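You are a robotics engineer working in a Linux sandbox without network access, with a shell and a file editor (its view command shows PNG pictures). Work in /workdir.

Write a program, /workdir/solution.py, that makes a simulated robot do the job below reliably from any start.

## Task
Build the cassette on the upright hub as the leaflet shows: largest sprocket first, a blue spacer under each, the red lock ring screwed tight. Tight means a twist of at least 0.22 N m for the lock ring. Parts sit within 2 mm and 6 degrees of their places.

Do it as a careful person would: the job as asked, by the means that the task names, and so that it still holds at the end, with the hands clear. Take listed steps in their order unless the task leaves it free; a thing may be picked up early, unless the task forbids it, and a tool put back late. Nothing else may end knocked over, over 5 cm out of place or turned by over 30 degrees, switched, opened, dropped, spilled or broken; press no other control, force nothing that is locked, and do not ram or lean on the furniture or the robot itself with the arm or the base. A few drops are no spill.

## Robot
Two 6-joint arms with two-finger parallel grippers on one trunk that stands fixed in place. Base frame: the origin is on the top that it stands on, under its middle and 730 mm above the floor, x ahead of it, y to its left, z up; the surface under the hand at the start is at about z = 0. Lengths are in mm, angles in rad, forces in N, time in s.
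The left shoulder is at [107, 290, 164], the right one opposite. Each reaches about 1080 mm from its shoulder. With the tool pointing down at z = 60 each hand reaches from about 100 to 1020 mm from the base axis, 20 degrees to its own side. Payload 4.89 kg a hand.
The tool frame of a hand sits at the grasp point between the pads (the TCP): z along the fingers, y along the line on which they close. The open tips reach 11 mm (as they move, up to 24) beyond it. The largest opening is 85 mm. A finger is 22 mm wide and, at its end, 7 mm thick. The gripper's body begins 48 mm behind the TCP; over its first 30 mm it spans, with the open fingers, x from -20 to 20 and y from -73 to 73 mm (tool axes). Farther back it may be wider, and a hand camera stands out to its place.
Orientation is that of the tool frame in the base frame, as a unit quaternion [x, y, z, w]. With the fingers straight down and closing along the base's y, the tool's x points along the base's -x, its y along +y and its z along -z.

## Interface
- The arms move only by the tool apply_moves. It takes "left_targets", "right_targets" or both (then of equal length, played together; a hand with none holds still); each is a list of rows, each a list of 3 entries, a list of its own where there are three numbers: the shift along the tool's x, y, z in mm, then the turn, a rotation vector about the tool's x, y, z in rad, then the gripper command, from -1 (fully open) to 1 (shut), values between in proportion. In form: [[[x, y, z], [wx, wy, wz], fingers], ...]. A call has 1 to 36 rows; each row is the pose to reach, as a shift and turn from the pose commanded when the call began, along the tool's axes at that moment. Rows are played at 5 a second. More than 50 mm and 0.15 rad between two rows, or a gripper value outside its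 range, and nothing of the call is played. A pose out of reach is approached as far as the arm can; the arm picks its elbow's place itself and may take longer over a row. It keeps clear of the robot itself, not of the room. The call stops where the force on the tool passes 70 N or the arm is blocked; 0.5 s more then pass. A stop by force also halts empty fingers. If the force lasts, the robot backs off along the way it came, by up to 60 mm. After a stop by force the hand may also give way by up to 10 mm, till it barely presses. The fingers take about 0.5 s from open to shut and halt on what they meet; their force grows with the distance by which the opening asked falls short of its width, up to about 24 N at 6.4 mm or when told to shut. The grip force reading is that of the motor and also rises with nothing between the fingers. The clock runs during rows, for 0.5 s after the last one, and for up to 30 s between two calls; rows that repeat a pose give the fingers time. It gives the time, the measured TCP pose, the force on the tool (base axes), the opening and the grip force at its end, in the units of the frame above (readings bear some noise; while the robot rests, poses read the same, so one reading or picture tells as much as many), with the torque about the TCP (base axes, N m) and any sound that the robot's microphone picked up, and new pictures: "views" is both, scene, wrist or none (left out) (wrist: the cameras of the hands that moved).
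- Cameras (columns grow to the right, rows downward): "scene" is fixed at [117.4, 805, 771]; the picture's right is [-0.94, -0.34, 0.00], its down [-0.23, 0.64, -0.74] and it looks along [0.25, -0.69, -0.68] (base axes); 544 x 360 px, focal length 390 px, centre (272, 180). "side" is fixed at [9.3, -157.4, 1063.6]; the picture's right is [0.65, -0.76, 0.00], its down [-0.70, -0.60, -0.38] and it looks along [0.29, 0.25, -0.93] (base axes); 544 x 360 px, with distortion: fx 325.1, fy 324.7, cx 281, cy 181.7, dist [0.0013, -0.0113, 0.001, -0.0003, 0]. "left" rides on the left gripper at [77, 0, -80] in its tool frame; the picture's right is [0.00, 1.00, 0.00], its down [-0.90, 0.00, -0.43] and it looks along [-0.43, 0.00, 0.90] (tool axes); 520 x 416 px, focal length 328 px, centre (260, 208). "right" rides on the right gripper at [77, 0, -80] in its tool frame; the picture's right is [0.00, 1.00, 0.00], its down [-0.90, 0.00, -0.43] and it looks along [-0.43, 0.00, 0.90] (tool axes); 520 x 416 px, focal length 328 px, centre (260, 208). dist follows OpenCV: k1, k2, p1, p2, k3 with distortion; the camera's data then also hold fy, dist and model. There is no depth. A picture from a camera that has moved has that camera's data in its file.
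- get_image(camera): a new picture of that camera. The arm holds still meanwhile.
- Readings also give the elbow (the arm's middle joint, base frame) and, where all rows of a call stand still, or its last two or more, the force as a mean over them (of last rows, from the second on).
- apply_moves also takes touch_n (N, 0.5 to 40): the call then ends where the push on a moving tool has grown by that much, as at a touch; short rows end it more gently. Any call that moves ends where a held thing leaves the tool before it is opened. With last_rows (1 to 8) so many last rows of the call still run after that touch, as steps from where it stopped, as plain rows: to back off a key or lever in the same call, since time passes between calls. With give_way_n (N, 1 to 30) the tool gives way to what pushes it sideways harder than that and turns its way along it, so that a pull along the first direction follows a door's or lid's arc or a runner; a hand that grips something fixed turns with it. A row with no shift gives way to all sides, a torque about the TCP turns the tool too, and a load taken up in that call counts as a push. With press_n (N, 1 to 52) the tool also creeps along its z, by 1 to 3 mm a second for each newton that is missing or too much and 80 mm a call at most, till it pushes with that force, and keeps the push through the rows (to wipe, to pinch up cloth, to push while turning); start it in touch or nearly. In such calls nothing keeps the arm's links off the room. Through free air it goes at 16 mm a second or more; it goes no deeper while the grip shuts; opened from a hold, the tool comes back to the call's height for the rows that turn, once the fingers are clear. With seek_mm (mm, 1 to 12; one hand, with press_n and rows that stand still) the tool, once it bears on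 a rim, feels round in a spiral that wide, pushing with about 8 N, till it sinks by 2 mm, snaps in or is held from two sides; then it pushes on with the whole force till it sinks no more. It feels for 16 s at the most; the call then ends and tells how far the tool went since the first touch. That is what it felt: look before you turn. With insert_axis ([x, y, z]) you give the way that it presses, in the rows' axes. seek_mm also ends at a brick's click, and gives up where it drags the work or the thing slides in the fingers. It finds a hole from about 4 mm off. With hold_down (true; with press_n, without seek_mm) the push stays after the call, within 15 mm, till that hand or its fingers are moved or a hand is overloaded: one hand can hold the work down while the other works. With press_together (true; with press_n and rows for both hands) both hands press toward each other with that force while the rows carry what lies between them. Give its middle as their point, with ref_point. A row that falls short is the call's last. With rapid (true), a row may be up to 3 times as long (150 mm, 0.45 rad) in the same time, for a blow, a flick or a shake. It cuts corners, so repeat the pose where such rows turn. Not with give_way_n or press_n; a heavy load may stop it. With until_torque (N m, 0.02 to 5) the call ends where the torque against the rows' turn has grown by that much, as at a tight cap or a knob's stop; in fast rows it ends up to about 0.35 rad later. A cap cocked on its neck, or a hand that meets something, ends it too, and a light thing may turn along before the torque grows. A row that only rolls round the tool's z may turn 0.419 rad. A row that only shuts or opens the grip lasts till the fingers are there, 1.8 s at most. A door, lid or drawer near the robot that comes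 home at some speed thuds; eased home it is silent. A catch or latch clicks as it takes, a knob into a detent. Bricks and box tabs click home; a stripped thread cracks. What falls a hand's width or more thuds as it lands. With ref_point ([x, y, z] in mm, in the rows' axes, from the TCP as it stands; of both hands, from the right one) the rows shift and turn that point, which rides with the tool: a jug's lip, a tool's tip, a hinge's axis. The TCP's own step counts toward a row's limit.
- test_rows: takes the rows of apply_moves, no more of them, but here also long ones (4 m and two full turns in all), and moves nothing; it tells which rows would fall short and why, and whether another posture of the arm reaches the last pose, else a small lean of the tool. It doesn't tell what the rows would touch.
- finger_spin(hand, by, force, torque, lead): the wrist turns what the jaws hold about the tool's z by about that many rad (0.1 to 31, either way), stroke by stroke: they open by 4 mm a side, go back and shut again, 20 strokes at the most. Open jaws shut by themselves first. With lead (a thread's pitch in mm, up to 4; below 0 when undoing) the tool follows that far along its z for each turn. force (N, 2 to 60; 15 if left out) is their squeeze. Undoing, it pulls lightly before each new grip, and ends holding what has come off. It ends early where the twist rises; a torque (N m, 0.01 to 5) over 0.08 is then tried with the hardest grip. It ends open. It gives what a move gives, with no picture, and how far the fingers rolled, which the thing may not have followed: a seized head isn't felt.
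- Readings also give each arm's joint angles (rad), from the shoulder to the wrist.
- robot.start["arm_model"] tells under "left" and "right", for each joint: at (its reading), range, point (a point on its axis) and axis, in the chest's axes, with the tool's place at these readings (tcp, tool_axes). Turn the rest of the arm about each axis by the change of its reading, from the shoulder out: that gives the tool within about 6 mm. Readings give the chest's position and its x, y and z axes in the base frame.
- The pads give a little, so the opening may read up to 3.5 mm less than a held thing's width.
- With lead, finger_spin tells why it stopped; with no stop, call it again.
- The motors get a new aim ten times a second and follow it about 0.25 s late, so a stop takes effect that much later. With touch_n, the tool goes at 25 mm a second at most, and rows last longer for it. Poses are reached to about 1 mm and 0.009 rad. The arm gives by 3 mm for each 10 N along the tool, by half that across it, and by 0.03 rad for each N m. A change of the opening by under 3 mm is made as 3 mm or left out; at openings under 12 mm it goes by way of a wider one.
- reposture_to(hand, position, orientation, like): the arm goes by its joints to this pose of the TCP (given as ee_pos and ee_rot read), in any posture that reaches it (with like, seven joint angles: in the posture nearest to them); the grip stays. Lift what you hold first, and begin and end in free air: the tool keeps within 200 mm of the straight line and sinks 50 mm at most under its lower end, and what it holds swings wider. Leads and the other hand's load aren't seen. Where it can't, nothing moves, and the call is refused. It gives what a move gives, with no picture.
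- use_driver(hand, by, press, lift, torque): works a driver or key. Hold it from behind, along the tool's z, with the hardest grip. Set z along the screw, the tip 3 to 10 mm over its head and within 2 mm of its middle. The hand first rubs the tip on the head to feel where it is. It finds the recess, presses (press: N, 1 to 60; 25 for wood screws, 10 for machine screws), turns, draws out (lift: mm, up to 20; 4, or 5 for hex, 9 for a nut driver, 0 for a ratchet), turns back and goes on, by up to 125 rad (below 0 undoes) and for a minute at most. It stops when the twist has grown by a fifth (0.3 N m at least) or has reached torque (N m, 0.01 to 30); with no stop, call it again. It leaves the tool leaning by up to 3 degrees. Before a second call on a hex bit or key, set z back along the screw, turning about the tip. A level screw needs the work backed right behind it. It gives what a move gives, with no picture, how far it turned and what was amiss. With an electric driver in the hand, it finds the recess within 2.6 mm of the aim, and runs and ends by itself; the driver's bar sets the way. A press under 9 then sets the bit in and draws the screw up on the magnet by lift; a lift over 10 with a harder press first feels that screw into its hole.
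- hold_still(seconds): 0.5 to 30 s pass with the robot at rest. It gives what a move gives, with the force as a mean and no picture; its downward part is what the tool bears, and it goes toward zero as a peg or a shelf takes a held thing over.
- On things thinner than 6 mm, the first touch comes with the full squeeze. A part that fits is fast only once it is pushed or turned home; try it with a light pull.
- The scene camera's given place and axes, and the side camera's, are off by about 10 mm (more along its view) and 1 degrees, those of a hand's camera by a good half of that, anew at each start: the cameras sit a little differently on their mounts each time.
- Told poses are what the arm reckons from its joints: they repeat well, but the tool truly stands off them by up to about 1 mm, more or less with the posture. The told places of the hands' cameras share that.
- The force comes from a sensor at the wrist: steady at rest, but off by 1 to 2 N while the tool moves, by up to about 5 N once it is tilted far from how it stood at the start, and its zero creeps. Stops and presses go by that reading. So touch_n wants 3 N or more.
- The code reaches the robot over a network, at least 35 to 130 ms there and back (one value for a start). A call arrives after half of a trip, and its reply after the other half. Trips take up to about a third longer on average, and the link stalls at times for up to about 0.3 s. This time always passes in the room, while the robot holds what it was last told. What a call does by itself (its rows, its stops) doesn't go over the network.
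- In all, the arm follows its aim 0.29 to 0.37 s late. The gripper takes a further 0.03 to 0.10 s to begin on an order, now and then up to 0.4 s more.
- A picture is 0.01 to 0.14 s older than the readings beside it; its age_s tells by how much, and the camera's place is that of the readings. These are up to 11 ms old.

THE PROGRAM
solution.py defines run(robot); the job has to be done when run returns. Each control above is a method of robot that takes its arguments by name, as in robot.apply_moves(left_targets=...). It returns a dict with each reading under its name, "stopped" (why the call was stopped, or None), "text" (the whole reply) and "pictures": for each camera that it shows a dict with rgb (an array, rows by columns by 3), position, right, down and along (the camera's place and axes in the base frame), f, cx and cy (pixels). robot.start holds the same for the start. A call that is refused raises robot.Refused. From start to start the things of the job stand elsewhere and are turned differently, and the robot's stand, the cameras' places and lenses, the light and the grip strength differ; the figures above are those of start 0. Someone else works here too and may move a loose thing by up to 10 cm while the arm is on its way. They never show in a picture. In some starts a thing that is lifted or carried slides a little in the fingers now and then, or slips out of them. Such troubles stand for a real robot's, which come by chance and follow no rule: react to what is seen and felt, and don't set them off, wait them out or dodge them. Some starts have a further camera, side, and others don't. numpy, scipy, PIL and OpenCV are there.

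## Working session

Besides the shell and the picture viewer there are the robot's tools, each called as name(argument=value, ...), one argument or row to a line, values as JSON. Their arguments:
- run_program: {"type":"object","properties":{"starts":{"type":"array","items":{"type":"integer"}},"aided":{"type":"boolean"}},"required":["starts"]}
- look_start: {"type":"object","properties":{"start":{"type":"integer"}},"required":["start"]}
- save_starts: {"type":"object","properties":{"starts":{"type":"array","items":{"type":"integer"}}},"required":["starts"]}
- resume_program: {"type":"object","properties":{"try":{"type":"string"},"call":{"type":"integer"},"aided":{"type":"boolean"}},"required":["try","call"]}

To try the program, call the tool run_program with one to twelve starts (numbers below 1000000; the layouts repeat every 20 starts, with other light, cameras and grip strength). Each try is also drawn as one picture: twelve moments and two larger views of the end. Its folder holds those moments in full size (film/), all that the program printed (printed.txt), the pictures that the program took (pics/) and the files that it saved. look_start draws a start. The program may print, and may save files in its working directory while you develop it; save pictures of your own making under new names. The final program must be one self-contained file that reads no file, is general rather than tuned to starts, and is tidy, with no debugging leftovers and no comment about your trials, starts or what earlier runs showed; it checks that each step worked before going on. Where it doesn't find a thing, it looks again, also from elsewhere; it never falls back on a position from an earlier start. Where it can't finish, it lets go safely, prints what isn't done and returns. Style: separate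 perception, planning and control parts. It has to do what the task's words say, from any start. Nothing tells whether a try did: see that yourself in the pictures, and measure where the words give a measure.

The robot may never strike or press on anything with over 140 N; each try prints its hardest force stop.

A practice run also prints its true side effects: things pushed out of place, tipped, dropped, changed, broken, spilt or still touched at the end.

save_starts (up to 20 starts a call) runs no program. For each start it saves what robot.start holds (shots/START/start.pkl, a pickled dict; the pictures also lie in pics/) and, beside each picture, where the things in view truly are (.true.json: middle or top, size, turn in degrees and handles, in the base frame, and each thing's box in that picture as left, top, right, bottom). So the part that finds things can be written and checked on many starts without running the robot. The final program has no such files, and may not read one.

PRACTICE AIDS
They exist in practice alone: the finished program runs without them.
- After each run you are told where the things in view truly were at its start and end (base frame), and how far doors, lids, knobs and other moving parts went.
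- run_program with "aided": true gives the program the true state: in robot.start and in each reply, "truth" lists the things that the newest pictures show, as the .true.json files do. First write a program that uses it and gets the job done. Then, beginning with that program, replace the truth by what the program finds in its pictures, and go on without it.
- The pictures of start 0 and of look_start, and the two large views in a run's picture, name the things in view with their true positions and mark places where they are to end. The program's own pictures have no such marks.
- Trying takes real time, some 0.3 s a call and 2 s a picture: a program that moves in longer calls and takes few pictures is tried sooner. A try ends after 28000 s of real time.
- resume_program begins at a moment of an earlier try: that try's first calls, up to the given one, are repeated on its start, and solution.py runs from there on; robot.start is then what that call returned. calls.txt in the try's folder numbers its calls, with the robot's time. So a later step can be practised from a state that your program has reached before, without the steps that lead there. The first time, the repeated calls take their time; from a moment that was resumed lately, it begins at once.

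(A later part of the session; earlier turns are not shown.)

```bash
cd /workdir; ls; wc -l src/*.py; cat build.sh
```

```text
__pycache__
build.sh
old
pics
runs
shots
solution.py
src
src_old1
start0
tmp
   162 src/10_head.py
   219 src/20_percep.py
   278 src/21_search.py
   213 src/30_plan.py
   103 src/40_arm.py
   501 src/50_job.py
    17 src/90_dev.py
    52 src/dev1.py
    25 src/dev10.py
    22 src/dev11.py
    10 src/dev12.py
    27 src/dev13.py
    15 src/dev14.py
    19 src/dev15.py
    23 src/dev16.py
    27 src/dev2.py
    52 src/dev3.py
    27 src/dev4.py
    53 src/dev5.py
    15 src/dev6.py
    36 src/dev7.py
    17 src/dev8.py
    28 src/dev9.py
    26 src/dev_base.py
    13 src/st17.py
    13 src/st26.py
    13 src/st30.py
  2006 total
#!/bin/bash
cd /workdir
if [ "$1" = final ]; then cat src/10_head.py src/20_percep.py src/21_search.py src/30_plan.py src/40_arm.py src/50_job.py | grep -v '# DEV' > solution.py
else cat src/10_head.py src/20_percep.py src/21_search.py src/30_plan.py src/40_arm.py src/50_job.py src/90_dev.py $1 > solution.py; fi
python -m py_compile solution.py
```

```bash
cd /workdir; cat src/10_head.py src/20_percep.py
```

```text
"""Build a bicycle cassette on an upright hub with two arms.

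Lengths are in mm and angles in rad, in the robot's base frame unless a name says otherwise.
The file has three parts: perception (pictures to poses), planning (poses to grasps and
paths) and control (arms, and the steps of the job with their checks).
"""
from dataclasses import dataclass
from itertools import product
from operator import itemgetter

import cv2
import numpy as np
from scipy.ndimage import gaussian_filter, map_coordinates, maximum_filter
from scipy.signal import fftconvolve
from scipy.spatial.transform import Rotation

# Heights of the work place.
BOARD_TOP = 12.0
POST_SEAT = 24.0

# The hub. Its origin is the middle of its upper rim, and its x axis runs through a spline.
HUB_HEIGHT = 120.8
PLATE_HALF, PLATE_THICKNESS = (75.0, 50.0), 12.0
FLANGE_RADIUS, FLANGE_LEVEL = 29.8, -48.1
BARREL_RADIUS, LOWER_FLANGE_LEVEL = 17.0, -95.0
AXLE_RADIUS, AXLE_LEVEL = 6.1, 5.6
TIP_RADIUS, TIP_LEVEL = 5.1, 7.1
RIM_RADIUS = 15.35
SPLINES, SPLINE_TOP, STACK_BASE = 9, -2.5, -37.0
THREAD_START, THREAD_PITCH = 3.0, 1.0

# The sprockets. A tooth's outline is given about the pitch circle, from gap to tip.
# A sprocket's x axis runs through a notch of its bore and a gap between its teeth.
CHAIN_PITCH = 12.7
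TOOTH_OUTLINE = (-3.78, -3.65, -3.35, -2.6, -1.47, -0.3, 0.72, 1.97, 2.47, 2.77, 2.95)
BORE_RADIUS, NOTCH_RADIUS, NOTCH_WIDTH = 16.35, 17.45, np.radians(17.3)

# The lock ring: its knurled head, and the twist in N m that it is given (0.22 is the least).
KNURL_RADIUS, KNURL_HEIGHT = 19.55, 5.7
TIGHT = 0.33

# The gripper, in its tool frame.
FULL_OPENING = 85.3
CAMERA_PLACE = np.array([77.0, 0.0, -80.0])
CAMERA_LEAN = 0.444
STIFFNESS, SIDE_STIFFNESS = 3.3, 6.7

UP = np.array([0.0, 0.0, 1.0])


class Trouble(Exception):
    """A step cannot be completed."""


class BadGrip(Trouble):
    """A part has shifted so far in the fingers that it has to be gripped anew."""


class BadStack(Trouble):
    """Something is amiss under the lock ring, so that this has to come off again."""


def turn(vector):
    return Rotation.from_rotvec(vector).as_matrix()


def wrap(angle, period=2 * np.pi):
    return (angle + period / 2) % period - period / 2


def heading(angle):
    """Level unit vectors at the given angles."""
    angle = np.asarray(angle, float)
    return np.stack([np.cos(angle), np.sin(angle), np.zeros_like(angle)], -1)


@dataclass(frozen=True)
class Pose:
    """A place p and axes R (as columns). a @ b is b, given in a's frame, seen from outside."""
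    p: np.ndarray
    R: np.ndarray

    @staticmethod
    def level(p, yaw=0.0):
        return Pose(np.array(p, float), turn(UP * yaw))

    def __matmul__(self, other):
        return Pose(self.p + self.R @ other.p, self.R @ other.R)

    def inverse(self):
        return Pose(-self.R.T @ self.p, self.R.T)

    def apply(self, points):
        return np.asarray(points) @ self.R.T + self.p

    def shifted(self, shift):
        return Pose(self.p + shift, self.R)

    def at_height(self, z):
        return Pose(np.array([self.p[0], self.p[1], z]), self.R)

    def nudged(self, step):
        """This pose after a shift (step[:3]) and turn (step[3:]) along its own axes."""
        return self @ Pose(np.array(step[:3], float), turn(step[3:]))

    def step_to(self, other):
        local = self.inverse() @ other
        return np.r_[local.p, Rotation.from_matrix(local.R).as_rotvec()]

    @property
    def yaw(self):
        return float(np.arctan2(self.R[1, 0] - self.R[0, 1], self.R[0, 0] + self.R[1, 1]))

    @property
    def tilt(self):
        return float(np.arccos(np.clip(self.R[2, 2], -1, 1)))


IDENTITY = Pose.level([0, 0, 0])
FINGERS_DOWN = Pose(np.zeros(3), np.diag([-1.0, 1.0, -1.0]))


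def apart(one, other):
    """The level distance between two poses."""
    return float(np.linalg.norm((one.p - other.p)[:2]))


def tip_reach(opening):
    """How far the finger tips stand beyond the TCP: they swing on links as the jaws move."""
    return float(np.sqrt(57.15 ** 2 - (opening / 2 - 5) ** 2) - 32.7)


def pitch_radius(teeth):
    return CHAIN_PITCH / 2 / np.sin(np.pi / teeth)


@dataclass(frozen=True)
class Part:
    """A kind of part. Its origin is the middle of its top face; the finger tips go bite below that."""
    name: str
    radius: float
    bore: float
    height: float
    bite: float
    tint: str = None
    teeth: int = 0

    @property
    def width(self):
        return 2 * self.radius


SPACER = Part('spacer', radius=20.45, bore=17.7, height=3.0, bite=4.5, tint='blue')
LOCK_RING = Part('lock ring', radius=20.0, bore=11.0, height=10.5, bite=5.0, tint='red')
UPTURNED_RING = Part('upturned lock ring', radius=20.0, bore=11.0, height=10.5, bite=10.0, tint='red')
SPROCKETS = [Part(f'{n}-tooth sprocket', radius=pitch_radius(n) + 1.9, bore=BORE_RADIUS, height=1.8, bite=4.2, teeth=n)
             for n in range(18, 10, -1)]

# The parts in their order, and how far above the hub's rim the underside of each is let go.
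STACK = [part for sprocket in SPROCKETS for part in (SPACER, sprocket)] + [LOCK_RING]
SEATS = STACK_BASE + np.cumsum([0] + [part.height for part in STACK[:-1]])
STACK_TOP, SEATS[-1] = SEATS[-1], THREAD_START
# ======================================================================================
# Perception
# ======================================================================================

# Mixes of the logarithms of red, green and blue. The tints don't change with light or shade.
TINTS = {'light': (1 / 3, 1 / 3, 1 / 3), 'blue': (-1, 0, 1), 'green': (-1, 1, 0), 'red': (1, -1, 0)}
GRAZING = 0.22  # The sine of the lowest angle from which a flat thing's outline still tells its pose.


def logarithm(colours):
    return np.log(colours + 8)


class View:
    """One picture of a hand's camera. mount is how the camera sits off its told place."""

    def __init__(self, picture, opening, mount=IDENTITY, offset=0.0):
        axes = np.stack([picture['right'], picture['down'], picture['along']], 1)
        self.told = Pose(np.array(picture['position'], float) - offset, Rotation.from_matrix(axes).as_matrix())
        self.tool = self.told @ self.camera_in_tool().inverse()
        self.focal = float(picture['f'])
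        self.centre = np.array([picture['cx'], picture['cy']], float)
        self.opening = opening
        self.rgb = np.asarray(picture['rgb'])
        self.smooth = gaussian_filter(self.rgb.astype(np.float32), (0.6, 0.6, 0))
        self.set_mount(mount)

    @staticmethod
    def camera_in_tool():
        s, c = np.sin(CAMERA_LEAN), np.cos(CAMERA_LEAN)
        return Pose(CAMERA_PLACE, np.array([[0, -c, -s], [1, 0, 0], [0, -s, c]]))

    def set_mount(self, mount):
        self.camera = self.told @ mount
        self.hidden = np.zeros(self.rgb.shape[:2], np.uint8)
        self._hide_fingers()

    def project(self, points, camera=None):
        camera = camera or self.camera
        local = (np.asarray(points) - camera.p) @ camera.R
        return self.centre + self.focal * local[..., :2] / np.maximum(local[..., 2:], 1.0)

    def on_level(self, pixel, z):
        """The point at height z that shows at this pixel."""
        ray = self.camera.R @ np.r_[(np.asarray(pixel) - self.centre) / self.focal, 1.0]
        return self.camera.p + ray * (z - self.camera.p[2]) / ray[2]

    def along_sight(self, point, rise):
        """The point that shows at the same pixel as this one, and lies higher by rise."""
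        return self.on_level(self.project(point), point[2] + rise)

    def sample(self, pixels):
        """Colours at these pixels; nan outside the picture and on the hand's own fingers."""
        where = [pixels[..., 1] - 0.5, pixels[..., 0] - 0.5]
        colours = np.stack([map_coordinates(self.smooth[..., k], where, order=1, cval=np.nan) for k in range(3)], -1)
        colours[map_coordinates(self.hidden, where, order=0) > 0] = np.nan
        return colours

    def hide(self, corners):
        """Leave out of the picture what lies behind the convex body with these corners."""
        pixels = np.round(self.project(corners) - 0.5).astype(np.int32)
        cv2.fillConvexPoly(self.hidden, cv2.convexHull(pixels), 1)

    def _hide_fingers(self):
        half, tip = self.opening / 2, tip_reach(self.opening)
        boxes = [(12, half - 0.5, half + 9, tip - 42, tip + 1), (12, half + 4, half + 16, tip - 50, tip - 6),
                 (19, min(half, 25), 78, -60, tip - 36)]
        for wide, inner, outer, back, front in boxes:
            for side in (-1, 1):
                self.hide(self.tool.apply(list(product((-wide, wide), (side * inner, side * outer), (back, front)))))


@dataclass
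class Contour:
    """Edge points of a thing in its own frame, with level normals that point out of the material.

    The tint falls by at least contrast along the normal (no tint: any change will do). A wall of the given depth
    hangs below the points; where it faces the camera, its lower edge is the outline.
    With far_only, the points whose wall faces the camera are left out.
    """
    points: np.ndarray
    normals: np.ndarray
    tint: str
    contrast: float
    wall: float = 0.0
    rounding: float = 0.0
    far_only: bool = False

    def seen_from(self, eye):
        """The points of the outline that show from the eye, and their normals."""
        sight = eye - self.points
        slope = np.arctan2(np.sum(sight * self.normals, 1), sight[:, 2])
        facing = slope > 0
        drop = np.where(facing, self.wall - self.rounding, self.rounding) + self.rounding * np.sin(slope)
        points = self.points - np.outer(drop, UP) - self.normals * (self.rounding * (1 - np.cos(slope)))[:, None]
        keep = ~(facing & self.far_only) & (eye[2] > GRAZING * np.linalg.norm(eye))
        hole = -np.sum(self.points * self.normals, 1)
        keep &= (hole < 0) | (2 * hole * np.abs(np.tan(slope)) * eye[2] ** 2 >= self.wall * eye[:2] @ eye[:2])
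        return points[keep], self.normals[keep]


def circle(radius, z, tint, contrast, inward=False, count=72, **options):
    out = heading(np.arange(count) * 2 * np.pi / count)
    return Contour(out * radius + UP * z, -out if inward else out, tint, contrast, **options)


def locate_edges(view, contour, pose, reach):
    """Look up to reach pixels across the contour for its edge.

    Returns the model points, where each was found, the normals in the picture, and whether
    each could be seen and was found.
    """
    points, normals = contour.seen_from(pose.inverse().apply(view.camera.p))
    pixels = view.project(pose.apply(points))
    along = view.project(pose.apply(points + 0.1 * np.cross(UP, normals))) - pixels
    outward = view.project(pose.apply(points + 0.1 * normals)) - pixels
    across = along[:, ::-1] * [-1, 1] / (np.linalg.norm(along, axis=1, keepdims=True) + 1e-9)
    across *= np.where(np.sum(across * outward, 1) < 0, -1, 1)[:, None]
    offsets = np.arange(-reach - 2.25, reach + 2.26, 0.25)
    colours = view.sample(pixels[:, None] + across[:, None] * offsets[:, None])
    change, offsets = colours[:, :-8] - colours[:, 8:], offsets[4:-4]
    ratio = logarithm(colours[:, :-8]) - logarithm(colours[:, 8:])
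    fall = ratio @ TINTS[contour.tint] if contour.tint else np.linalg.norm(ratio, axis=2)
    visible = ~np.isnan(fall[:, len(offsets) // 2])
    here = fall[:, 5:-5]
    peak = (here >= fall[:, 4:-6]) & (here > fall[:, 6:-4]) & (here > contour.contrast)
    merit = np.sqrt(np.where(peak, here, 0)) * np.exp(-0.5 * (offsets[5:-5] / reach) ** 2)
    row, best = np.arange(len(points))[:, None], merit.argmax(1)[:, None] + 5
    # Logarithms pull a blurred edge toward its dark side, so the plain colours give its place.
    near = best + np.arange(-5, 6)
    steepness = np.nan_to_num(np.sum(change[row, near] * change[row, best], 2))
    weight = np.maximum(steepness - 0.7 * steepness.max(1, keepdims=True), 0) + 1e-9
    shift = np.sum(weight * offsets[near], 1) / weight.sum(1)
    return points, pixels + across * shift[:, None], across, visible, visible & peak.any(1)


@dataclass
class Fit:
    """A fitted pose, and for each view and contour how many points were in sight and on an edge."""
    pose: Pose
    visible: np.ndarray
    matched: np.ndarray

    def share(self, contours=slice(None), views=slice(None)):
        return float(np.sum(self.matched[views, contours]) / max(np.sum(self.visible[views, contours]), 20))


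def edge_errors(view, pose, points, pixels, across):
    """How many pixels the points lie off their edges, and the slopes of that for a nudge of model or camera."""
    local = view.camera.inverse().apply(pose.apply(points))
    depth = np.maximum(local[:, 2:], 1.0)
    errors = np.sum((view.centre + view.focal * local[:, :2] / depth - pixels) * across, 1)
    slope = np.c_[across, -np.sum(across * local[:, :2] / depth, 1)] * view.focal / depth
    in_model = slope @ view.camera.R.T @ pose.R
    return errors, np.c_[in_model, np.cross(points, in_model), -slope, -np.cross(local, slope)]


def fit_contours(views, contours, start, freedom, reaches=(5, 3, 2, 1.5), mount=None):
    """Move a model till its contours lie on the edges in the views.

    freedom is how far each of the six coordinates (along the model's axes) may be off the start.
    With a mount, the camera's mount is fitted too, from that one on.
    """
    freedom = np.r_[freedom, np.repeat([10.0, 0.03], 3) * (mount is not None)]
    step, pose = np.zeros(12), start
    for reach in reaches:
        edges = [(view, locate_edges(view, contour, pose, reach)) for view in views for contour in contours]
        found = [(view, [column[edge[4]] for column in edge[:3]]) for view, edge in edges]
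        for _ in range(5):
            errors, slopes = map(np.concatenate, zip(*(edge_errors(view, pose, *edge) for view, edge in found)))
            slopes *= freedom
            weighted = slopes.T / (1 + (errors / max(0.5, reach / 3)) ** 2)
            step -= np.linalg.solve(weighted @ slopes + np.eye(12), weighted @ errors + step)
            pose = start.nudged((step * freedom)[:6])
            for view in views if mount is not None else ():
                view.camera = view.told @ mount.nudged((step * freedom)[6:])
    counts = [(edge[3].sum(), np.sum(edge[4] & (np.abs(edge_errors(view, pose, *edge[:3])[0]) < 0.9)))
              for view, edge in edges]
    return Fit(pose, *np.reshape(counts, (len(views), len(contours), 2)).transpose(2, 0, 1))


def plate_contour(axis):
    """The two sides of the plate that face along its x (0) or y (1) axis."""
    spread = np.arange(4 - PLATE_HALF[1 - axis], PLATE_HALF[1 - axis] - 3, 4)
    normals = np.repeat(heading([axis * np.pi / 2, (axis + 2) * np.pi / 2]), len(spread), 0)
    points = normals * PLATE_HALF[axis] + np.cross(UP, normals) * np.tile(spread, 2)[:, None]
    return Contour(points + UP * (PLATE_THICKNESS - HUB_HEIGHT), normals, 'green', 0.1, far_only=True)


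PLATE = [plate_contour(0), plate_contour(1)]
FLANGE = circle(FLANGE_RADIUS, FLANGE_LEVEL, 'light', 0.12)
AXLE = circle(AXLE_RADIUS, AXLE_LEVEL, 'light', 0.12, count=48)
TIP = circle(TIP_RADIUS, TIP_LEVEL, 'light', 0.12, count=48)
RIM = circle(RIM_RADIUS, 0, 'light', 0.12, inward=True)


def sprocket_contours(teeth):
    def outline(angle):
        phase = np.abs(wrap(angle * teeth / (2 * np.pi), 1))
        radii = pitch_radius(teeth) + np.interp(phase, np.linspace(0, 0.5, 11), TOOTH_OUTLINE)
        return heading(angle) * radii[:, None]

    angles = (np.arange(teeth)[:, None] + [0, .17, .22, .27, .32, .5, .68, .73, .78, .83]).ravel() * 2 * np.pi / teeth
    normals = np.cross(outline(angles + 0.25 / teeth) - outline(angles - 0.25 / teeth), UP)
    rim = Contour(outline(angles), normals / np.linalg.norm(normals, axis=1, keepdims=True), None, 0.08, far_only=True)
    angles = (np.arange(SPLINES)[:, None] + [-.1, 0, .1, .35, .45, .55, .65]).ravel() * 2 * np.pi / SPLINES
    radii = np.where(np.abs(wrap(angles, 2 * np.pi / SPLINES)) < NOTCH_WIDTH / 2, NOTCH_RADIUS, BORE_RADIUS)
    return [rim, Contour(heading(angles) * radii[:, None], -heading(angles), None, 0.08, far_only=True)]


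def ring_contours(part, radius, wall, rounding, level=0.0):
    return [circle(radius, level, part.tint, 0.15, wall=wall, rounding=rounding),
            circle(part.bore, 0, part.tint, 0.15, inward=True, wall=part.height, rounding=rounding)]


CONTOURS = {SPACER: ring_contours(SPACER, SPACER.radius, SPACER.height, 0.65),
            LOCK_RING: ring_contours(LOCK_RING, KNURL_RADIUS, KNURL_HEIGHT, 0.4),
            UPTURNED_RING: ring_contours(UPTURNED_RING, KNURL_RADIUS, KNURL_HEIGHT, 0.4, KNURL_HEIGHT - LOCK_RING.height),
            **{part: sprocket_contours(part.teeth) for part in SPROCKETS}}
```

```bash
cd /workdir; cat src/21_search.py
```

```text
class Plan:
    """A picture, redrawn as a map of the level plane at height z."""

    def __init__(self, view, z, step):
        self.step = step
        self.places = view.on_level(view.centre, z) + self.grid(320)
        self.logs = logarithm(view.sample(view.project(self.places)))
        self.seen = ~np.isnan(self.logs[..., 0])

    def grid(self, half):
        line = np.arange(-(half // self.step), half // self.step + 1) * self.step
        return np.stack(np.meshgrid(line, line, [0.0], indexing='ij'), -1)[:, :, 0]

    def tint(self, name):
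        return np.nan_to_num(self.logs @ TINTS[name])

    def mean(self, values, weights):
        """The weighted mean of the values around each place; nan where too little is in sight."""
        weights = weights[::-1, ::-1] / np.abs(weights).sum()
        cover = fftconvolve(self.seen.astype(float), np.abs(weights), 'same')
        return fftconvolve(1.0 * values, weights, 'same') / np.maximum(cover, 0.6) * np.where(cover > 0.6, 1, np.nan)

    def peaks(self, score, least, count):
        """Indices of the highest separate peaks."""
        score = np.nan_to_num(score, nan=-1)
        found = np.argwhere((score == maximum_filter(score, int(30 / self.step))) & (score > least))
        return sorted(map(tuple, found), key=lambda index: -score[index])[:count]

    def pose(self, index, yaw=0.0):
        return Pose.level(self.places[index], yaw)


def ring_guesses(plan, part):
    """Scores and poses where a ring of the part's colour stands out from what lies around it."""
    distance = np.linalg.norm(plan.grid(part.radius + 9), axis=-1)
    tint = plan.tint(part.tint)
    score = (plan.mean(tint, 1.0 * ((distance > 0.7 * part.bore) & (distance < part.radius + 1)))
             - plan.mean(tint, 1.0 * ((distance > part.radius + 3) & (distance < part.radius + 9))))
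    return [(score[index], [plan.pose(index)]) for index in plan.peaks(score, 0.12, 12 if part is SPACER else 3)]


def sprocket_guesses(plan, part):
    """Scores and poses where the picture ripples round a circle as the part's teeth do, lighter or darker."""
    around = plan.grid(part.radius + 2)
    band = 1.0 * (np.abs(np.linalg.norm(around, axis=-1) - pitch_radius(part.teeth) + 0.4) < 2.2)
    wave = band * np.exp(1j * part.teeth * np.arctan2(around[..., 1], around[..., 0]))
    guesses = []
    for tint in map(plan.tint, ('blue', 'light')):
        level = plan.mean(tint, band)
        ripple = plan.mean(tint, wave) - level * plan.mean(plan.seen, wave)
        score = np.abs(ripple) / np.sqrt(np.abs(plan.mean(tint ** 2, band) - level ** 2) + 0.03 ** 2)
        guesses += [(score[index], [plan.pose(index, np.angle(sign * ripple[index]) / part.teeth) for sign in (-1, 1)])
                    for index in plan.peaks(score, 0.25, 2)]
    return guesses


def part_guesses(plan, part):
    return sprocket_guesses(plan, part) if part.teeth else ring_guesses(plan, part)


def tilted(poses, angles, count=8):
    """The poses, and each of them tipped by each of the angles in count directions."""
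    return poses + [pose.nudged([0, 0, 0, *(angle * axis)]) for angle in angles for pose in poses
                    for axis in heading(np.arange(count) * 2 * np.pi / count)]


def tooth_turns(part, poses):
    """The poses; for a sprocket, also each of them turned by a third and by two thirds of a tooth."""
    return [pose @ Pose.level([0, 0, 0], angle) for pose in poses
            for angle in (np.arange(3) * 2 * np.pi / 3 / part.teeth if part.teeth else [0])]


def fit_part(views, part, guesses, shift, tilt, reaches=(4, 2.5, 1.5), sure=0.85):
    """The best fit from any of the guesses. It stops at the first one that is sure."""
    best = None
    for guess in guesses:
        fit = fit_contours(views, CONTOURS[part], guess, [*shift, tilt, tilt, 0.1 if part.teeth else 0], reaches)
        if best is None or fit.share() > best.share():
            best = fit
        if best.share() > sure:
            break
    return best


def tooth_pattern(view, part, pose):
    """How alike, from 0 to 1, all of a sprocket's teeth differ in colour from the gaps beside them."""
    places = heading(np.arange(2 * part.teeth) * np.pi / part.teeth) * (pitch_radius(part.teeth) - 0.6)
    logs = logarithm(view.sample(view.project(pose.apply(places))))
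    steps = logs[1::2] - (logs[::2] + np.roll(logs[::2], -1, 0)) / 2
    steps = steps[~np.isnan(steps[:, 0])]
    return np.linalg.norm(steps.mean(0)) / np.sqrt(np.sum(steps ** 2, 1).mean() + 1e-9) if len(steps) > 4 else 0


def confirm_part(views, view, part, guesses):
    """The fit of a part guessed in one view, if two or more of the views show it lying low."""
    for angles in ((), (0.25, 0.5) if part.teeth else (0.4, 0.8)):
        fits = sorted((fit_part([view], part, [guess], (5, 5, 10), 0.2) for guess in tilted(guesses, angles)),
                      key=Fit.share, reverse=True)
        depths = [Pose(view.along_sight(fit.pose.p, z - fit.pose.p[2]), fit.pose.R)
                  for z in (26, 18, 10, 34, 2) for fit in fits[:4] if fit.share() > 0.5]
        fit = fit_part(views, part, depths, (5, 5, 5), 0.2)
        if fit and fit.share() > 0.58 and np.sum(fit.matched.sum(1) > 35) > 1 and -3 < fit.pose.p[2] < 50:
            if not part.teeth or tooth_pattern(view, part, fit.pose) > 0.65:
                return fit
    return None


def count_teeth(views, part, fit):
    """The kind and pose of a fitted part. A half hidden sprocket may fit better with one tooth more or less."""
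    fits = {part: fit}
    for kind in SPROCKETS:
        if abs(kind.teeth - part.teeth) == 1 and fit.share() < 0.85:
            fits[kind] = fit_part(views, kind, tooth_turns(kind, [Pose.level(fit.pose.p), fit.pose]), (5, 5, 5), 0.2)
    best = max(fits, key=lambda kind: fits[kind].share() + 0.03 * (kind is part))
    return best, fits[best].pose


def hide_hub(view, hub):
    """Leave the hub and its cassette out of the picture, so that a part counts as hidden behind them, not as absent."""
    cassette = (SPROCKETS[-1].radius, STACK_TOP), (SPROCKETS[0].radius, SEATS[1]), (FLANGE_RADIUS, FLANGE_LEVEL)
    barrel = (BARREL_RADIUS, FLANGE_LEVEL), (BARREL_RADIUS, LOWER_FLANGE_LEVEL)
    for circles in (cassette, barrel, [(FLANGE_RADIUS, LOWER_FLANGE_LEVEL)]):
        view.hide(hub.apply(np.vstack([heading(np.arange(24) * np.pi / 12) * radius + UP * z for radius, z in circles])))


def find_parts(views, parts, hub):
    """The loose parts of these kinds, each as its kind and pose. Of two guesses at one place the better counts."""
    guesses, found, tried = [], [], []
    for view in views:
        hide_hub(view, hub)
        plan = Plan(view, POST_SEAT, 1.5)
        guesses += [(score, view, part, poses) for part in parts for score, poses in part_guesses(plan, part)]
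    for _, view, part, poses in sorted(guesses, key=lambda guess: -guess[0]):
        taken = [pose for kind, pose in found if kind.tint == part.tint and apart(pose, poses[0]) < 20]
        if not taken and sum(apart(pose, poses[0]) < 20 for pose in tried) < 4:
            tried.append(poses[0])
            fit = confirm_part(views, view, part, poses)
            if fit and not any(kind.tint == part.tint and apart(fit.pose, other) < 10 for kind, other in found):
                found.append(count_teeth(views, part, fit))
    return found


def ripple(view, pose, radius, z=0.0):
    """For each colour, the mean and the ninefold ripple (as a complex number) round a circle about the pose."""
    angles = np.arange(180) * 2 * np.pi / 180
    logs = logarithm(view.sample(view.project(pose.apply(heading(angles) * radius + UP * z))))
    seen = ~np.isnan(logs[:, 0])
    waves = np.outer(angles[seen], [0, 1, 2, 3, SPLINES])
    terms = np.linalg.lstsq(np.c_[np.cos(waves), np.sin(waves)], logs[seen], rcond=None)[0]
    return terms[0], terms[4] + 1j * terms[9]


def keyed(view, part, pose):
    """A sprocket's pose, turned by whole teeth till its x axis runs through a notch of the bore."""
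    mixed, wave = ripple(view, pose, (BORE_RADIUS + NOTCH_RADIUS) / 2)
    metal, _ = ripple(view, pose, NOTCH_RADIUS + 0.7)
    phase = np.angle(wave @ (mixed - metal))
    gaps = np.arange(part.teeth) * 2 * np.pi / part.teeth
    return pose @ Pose.level([0, 0, 0], gaps[np.argmin(np.abs(wrap(SPLINES * gaps - phase)))])


def see_lying(views, part, pose):
    """The exact pose of a part that lies about at the given one. None if it isn't there."""
    guesses = [pose] + [Pose(views[0].along_sight(pose.p, rise), pose.R) for rise in (-7, 7)]
    fit = fit_part(views, part, guesses + tilted([pose], (0.25,))[1:], (5, 5, 3), 0.1, (8, 5, 2.5, 1.5))
    if fit.share(views=-1) < 0.6:
        return None
    if fit.pose.tilt < 0.07:
        fit = fit_part(views, part, [Pose.level(fit.pose.p, fit.pose.yaw)], (2, 2, 2), 0, (2.5, 1.5))
    return keyed(views[-1], part, fit.pose) if part.teeth else fit.pose


def see_side_up(views, pose):
    """Whether the lock ring, which lies about at the given pose, is upturned, and its pose that way up."""
    places = [views[0].along_sight(pose.p, rise) for rise in (0, -5, 5)]
    guesses = [Pose(place, axes) for place in places for axes in (pose.R, np.eye(3))] + tilted([pose], (0.3,))[1:]
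    upright, upturned = (fit_part(views, part, guesses, (5, 5, 3), 0.1, (8, 5, 2.5, 1.5), sure=1)
                         for part in (LOCK_RING, UPTURNED_RING))
    trace('side up', round(upright.share(), 2), round(upturned.share(), 2))  # DEV
    return (True, upturned.pose) if upturned.share() > upright.share() else (False, upright.pose)


def see_nearby(view, part, pose):
    """The pose of a part that lay at the given one, and may have been pushed a little since. None if it is gone."""
    found = see_lying([view], part, pose)
    if found is None:
        guesses = [guess for _, poses in part_guesses(Plan(view, pose.p[2], 1.0), part) for guess in poses
                   if apart(guess, pose) < 40]
        found = guesses and see_lying([view], part, fit_part([view], part, guesses, (5, 5, 3), 0.1).pose)
    return found or None


def see_held(view, part, held):
    """The part's pose in the tool frame, where it was last at held. None if it doesn't show."""
    slid = [held.shifted([x, 0, z]) for z in (0, 3, -3) for x in (0, 3, -3, 6, -6)]
    turned = [held.nudged([0, 0, 0, 0, 0, yaw]) for yaw in (0.1, -0.1) if part.teeth]
    tipped = [Pose(pose.p, turn([0, angle, 0]) @ pose.R) for angle in (0.15, -0.15, 0.35, -0.35) for pose in slid[:3]]
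    fit = fit_part([view], part, [view.tool @ pose for pose in slid + turned + tipped], (3, 3, 0.3), 0.15, sure=0.78)
    return view.tool.inverse() @ fit.pose if fit.share() > 0.5 else None


def hides_spacer(view, pose):
    """Whether no blue shows where a sprocket at this pose has its metal. Teeth lower in the stack can mimic its own."""
    places = pose.apply(heading(np.arange(60) * np.pi / 30) * (NOTCH_RADIUS + 0.7))
    return np.mean(logarithm(view.sample(view.project(places))) @ TINTS['blue'] > 0.4) < 0.07


def see_on_hub(view, part, hub, seat):
    """The part's pose if it hangs anywhere on the hub from its seat up, or lies askew on the top. Else None."""
    levels = [hub.shifted(UP * (z + part.height)) for z in np.arange(seat, 5, 2.5)]
    offsets = [0, *(5 * heading(np.arange(6) * np.pi / 3)), *(9 * heading(np.arange(12) * np.pi / 6))]
    askew = tooth_turns(part, [hub.shifted(UP * (part.height + 1) + offset) for offset in offsets])
    best = None
    for guesses, shift in ((levels[:1], 0.7), (tilted(levels, (0.12,), 4), 0.7), (tilted(askew, (0.3,), 4), 4)):
        fit = fit_part([view], part, guesses, (shift, shift, 3), 0.1)
        best = fit if best is None or fit.share() > best.share() + 0.03 else best
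        trace('on hub', ps(hub.inverse() @ fit.pose), 'want', round(seat + part.height, 1), fit.visible, fit.matched)  # DEV
        if best.share() > (0.45 if part is SPACER else 0.75):
            break
    if part.teeth and not hides_spacer(view, best.pose):
        return None
    return best.pose if best.share() > (0.3 if part is SPACER else 0.52) else None


def see_under_ring(view, ring, hub):
    """The pose of the top sprocket, from its teeth that show round the lock ring. None if they don't."""
    head = heading(np.arange(24) * np.pi / 12) * (LOCK_RING.radius + 0.5)
    view.hide(ring.apply(np.vstack([head, head - UP * KNURL_HEIGHT, head * 0.75 - UP * LOCK_RING.height])))
    fits = [fit_part([view], SPROCKETS[-1], [hub.nudged([x, y, STACK_TOP - 0.4, 0, 0, yaw])], (1, 1, 0.3), 0)
            for x, y, yaw in product((0, -2.5, 2.5), (0, -2.5, 2.5), (0, -0.12, 0.12, -0.24, 0.24))]
    fit = max(fits, key=lambda fit: fit.share() + 0.15 * (fit is fits[0]))
    trace('under', ps(hub.inverse() @ fit.pose), fit.visible, fit.matched)  # DEV
    return fit.pose if fit.share() > 0.5 else None


def find_hub(view):
    """The hub's pose, but for half a turn, from the outline of its green plate. None if it doesn't show."""
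    plan = Plan(view, BOARD_TOP + PLATE_THICKNESS, 2.5)
    tint, guesses = plan.tint('green'), []
    for yaw in np.arange(0, np.pi, np.pi / 24):
        beyond = np.max(np.abs(plan.grid(105) @ turn(UP * yaw))[..., :2] - PLATE_HALF, -1)
        score = plan.mean(tint, 1.0 * (np.abs(beyond + 6) < 6)) - plan.mean(tint, 1.0 * (np.abs(beyond - 6) < 6))
        guesses += [(score[index], plan.pose(index, yaw)) for index in plan.peaks(score, 0.08, 1)]
    for _, guess in sorted(guesses, key=lambda item: -item[0])[:4]:
        fit = fit_contours([view], PLATE, guess.at_height(BOARD_TOP + HUB_HEIGHT), [10, 10, 4, 0, 0, 0.2], (8, 5, 3, 2))
        if min(fit.share(0), fit.share(1)) > 0.5:
            return fit.pose
    return None


def see_hub(views, hub):
    """The exact pose of the hub, which stood at the given one. None if it doesn't stand there."""
    contours, freedom = [*PLATE, AXLE, TIP, RIM], [5, 5, 0, 0.01, 0.01, 0.1]
    starts = [hub, fit_contours(views, PLATE, hub, [8, 8, 0, 0, 0, 0.1], (12, 8, 5)).pose]
    fit = max((fit_contours(views, contours, start, freedom) for start in starts), key=Fit.share)
    trace('hub', ps(fit.pose), fit.visible.sum(0), fit.matched.sum(0))  # DEV
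    if fit.share(slice(0, 2)) < 0.3 or np.sum(fit.matched[:, 2:4]) < 30:
        return None
    return Pose.level(fit.pose.p, fit.pose.yaw)


def fit_mount(views, hub, leeway):
    """The hub's pose and the camera's mount, from views of the bare hub, the first one from straight above.

    leeway is how far the hub's height may be off the given one.
    """
    def mount():
        return views[0].told.inverse() @ views[0].camera

    freedom = [10, 10, leeway, 0, 0, 0.2]
    fit = fit_contours(views, PLATE, hub, freedom, (20, 12, 8, 5, 3), mount())
    fit = fit_contours(views, [*PLATE, FLANGE, AXLE, TIP, RIM], fit.pose, freedom, (4, 3, 2, 1.5, 1.5), mount())
    trace('mount', ps(fit.pose), round(fit.share(), 2), np.round(IDENTITY.step_to(mount()), 3))  # DEV
    if fit.share() < 0.4:
        return None
    gap_ahead = ripple(views[0], fit.pose, 16.8, -3)[1].mean().real > 0
    return Pose.level(fit.pose.p, fit.pose.yaw + np.pi * gap_ahead), mount()
```

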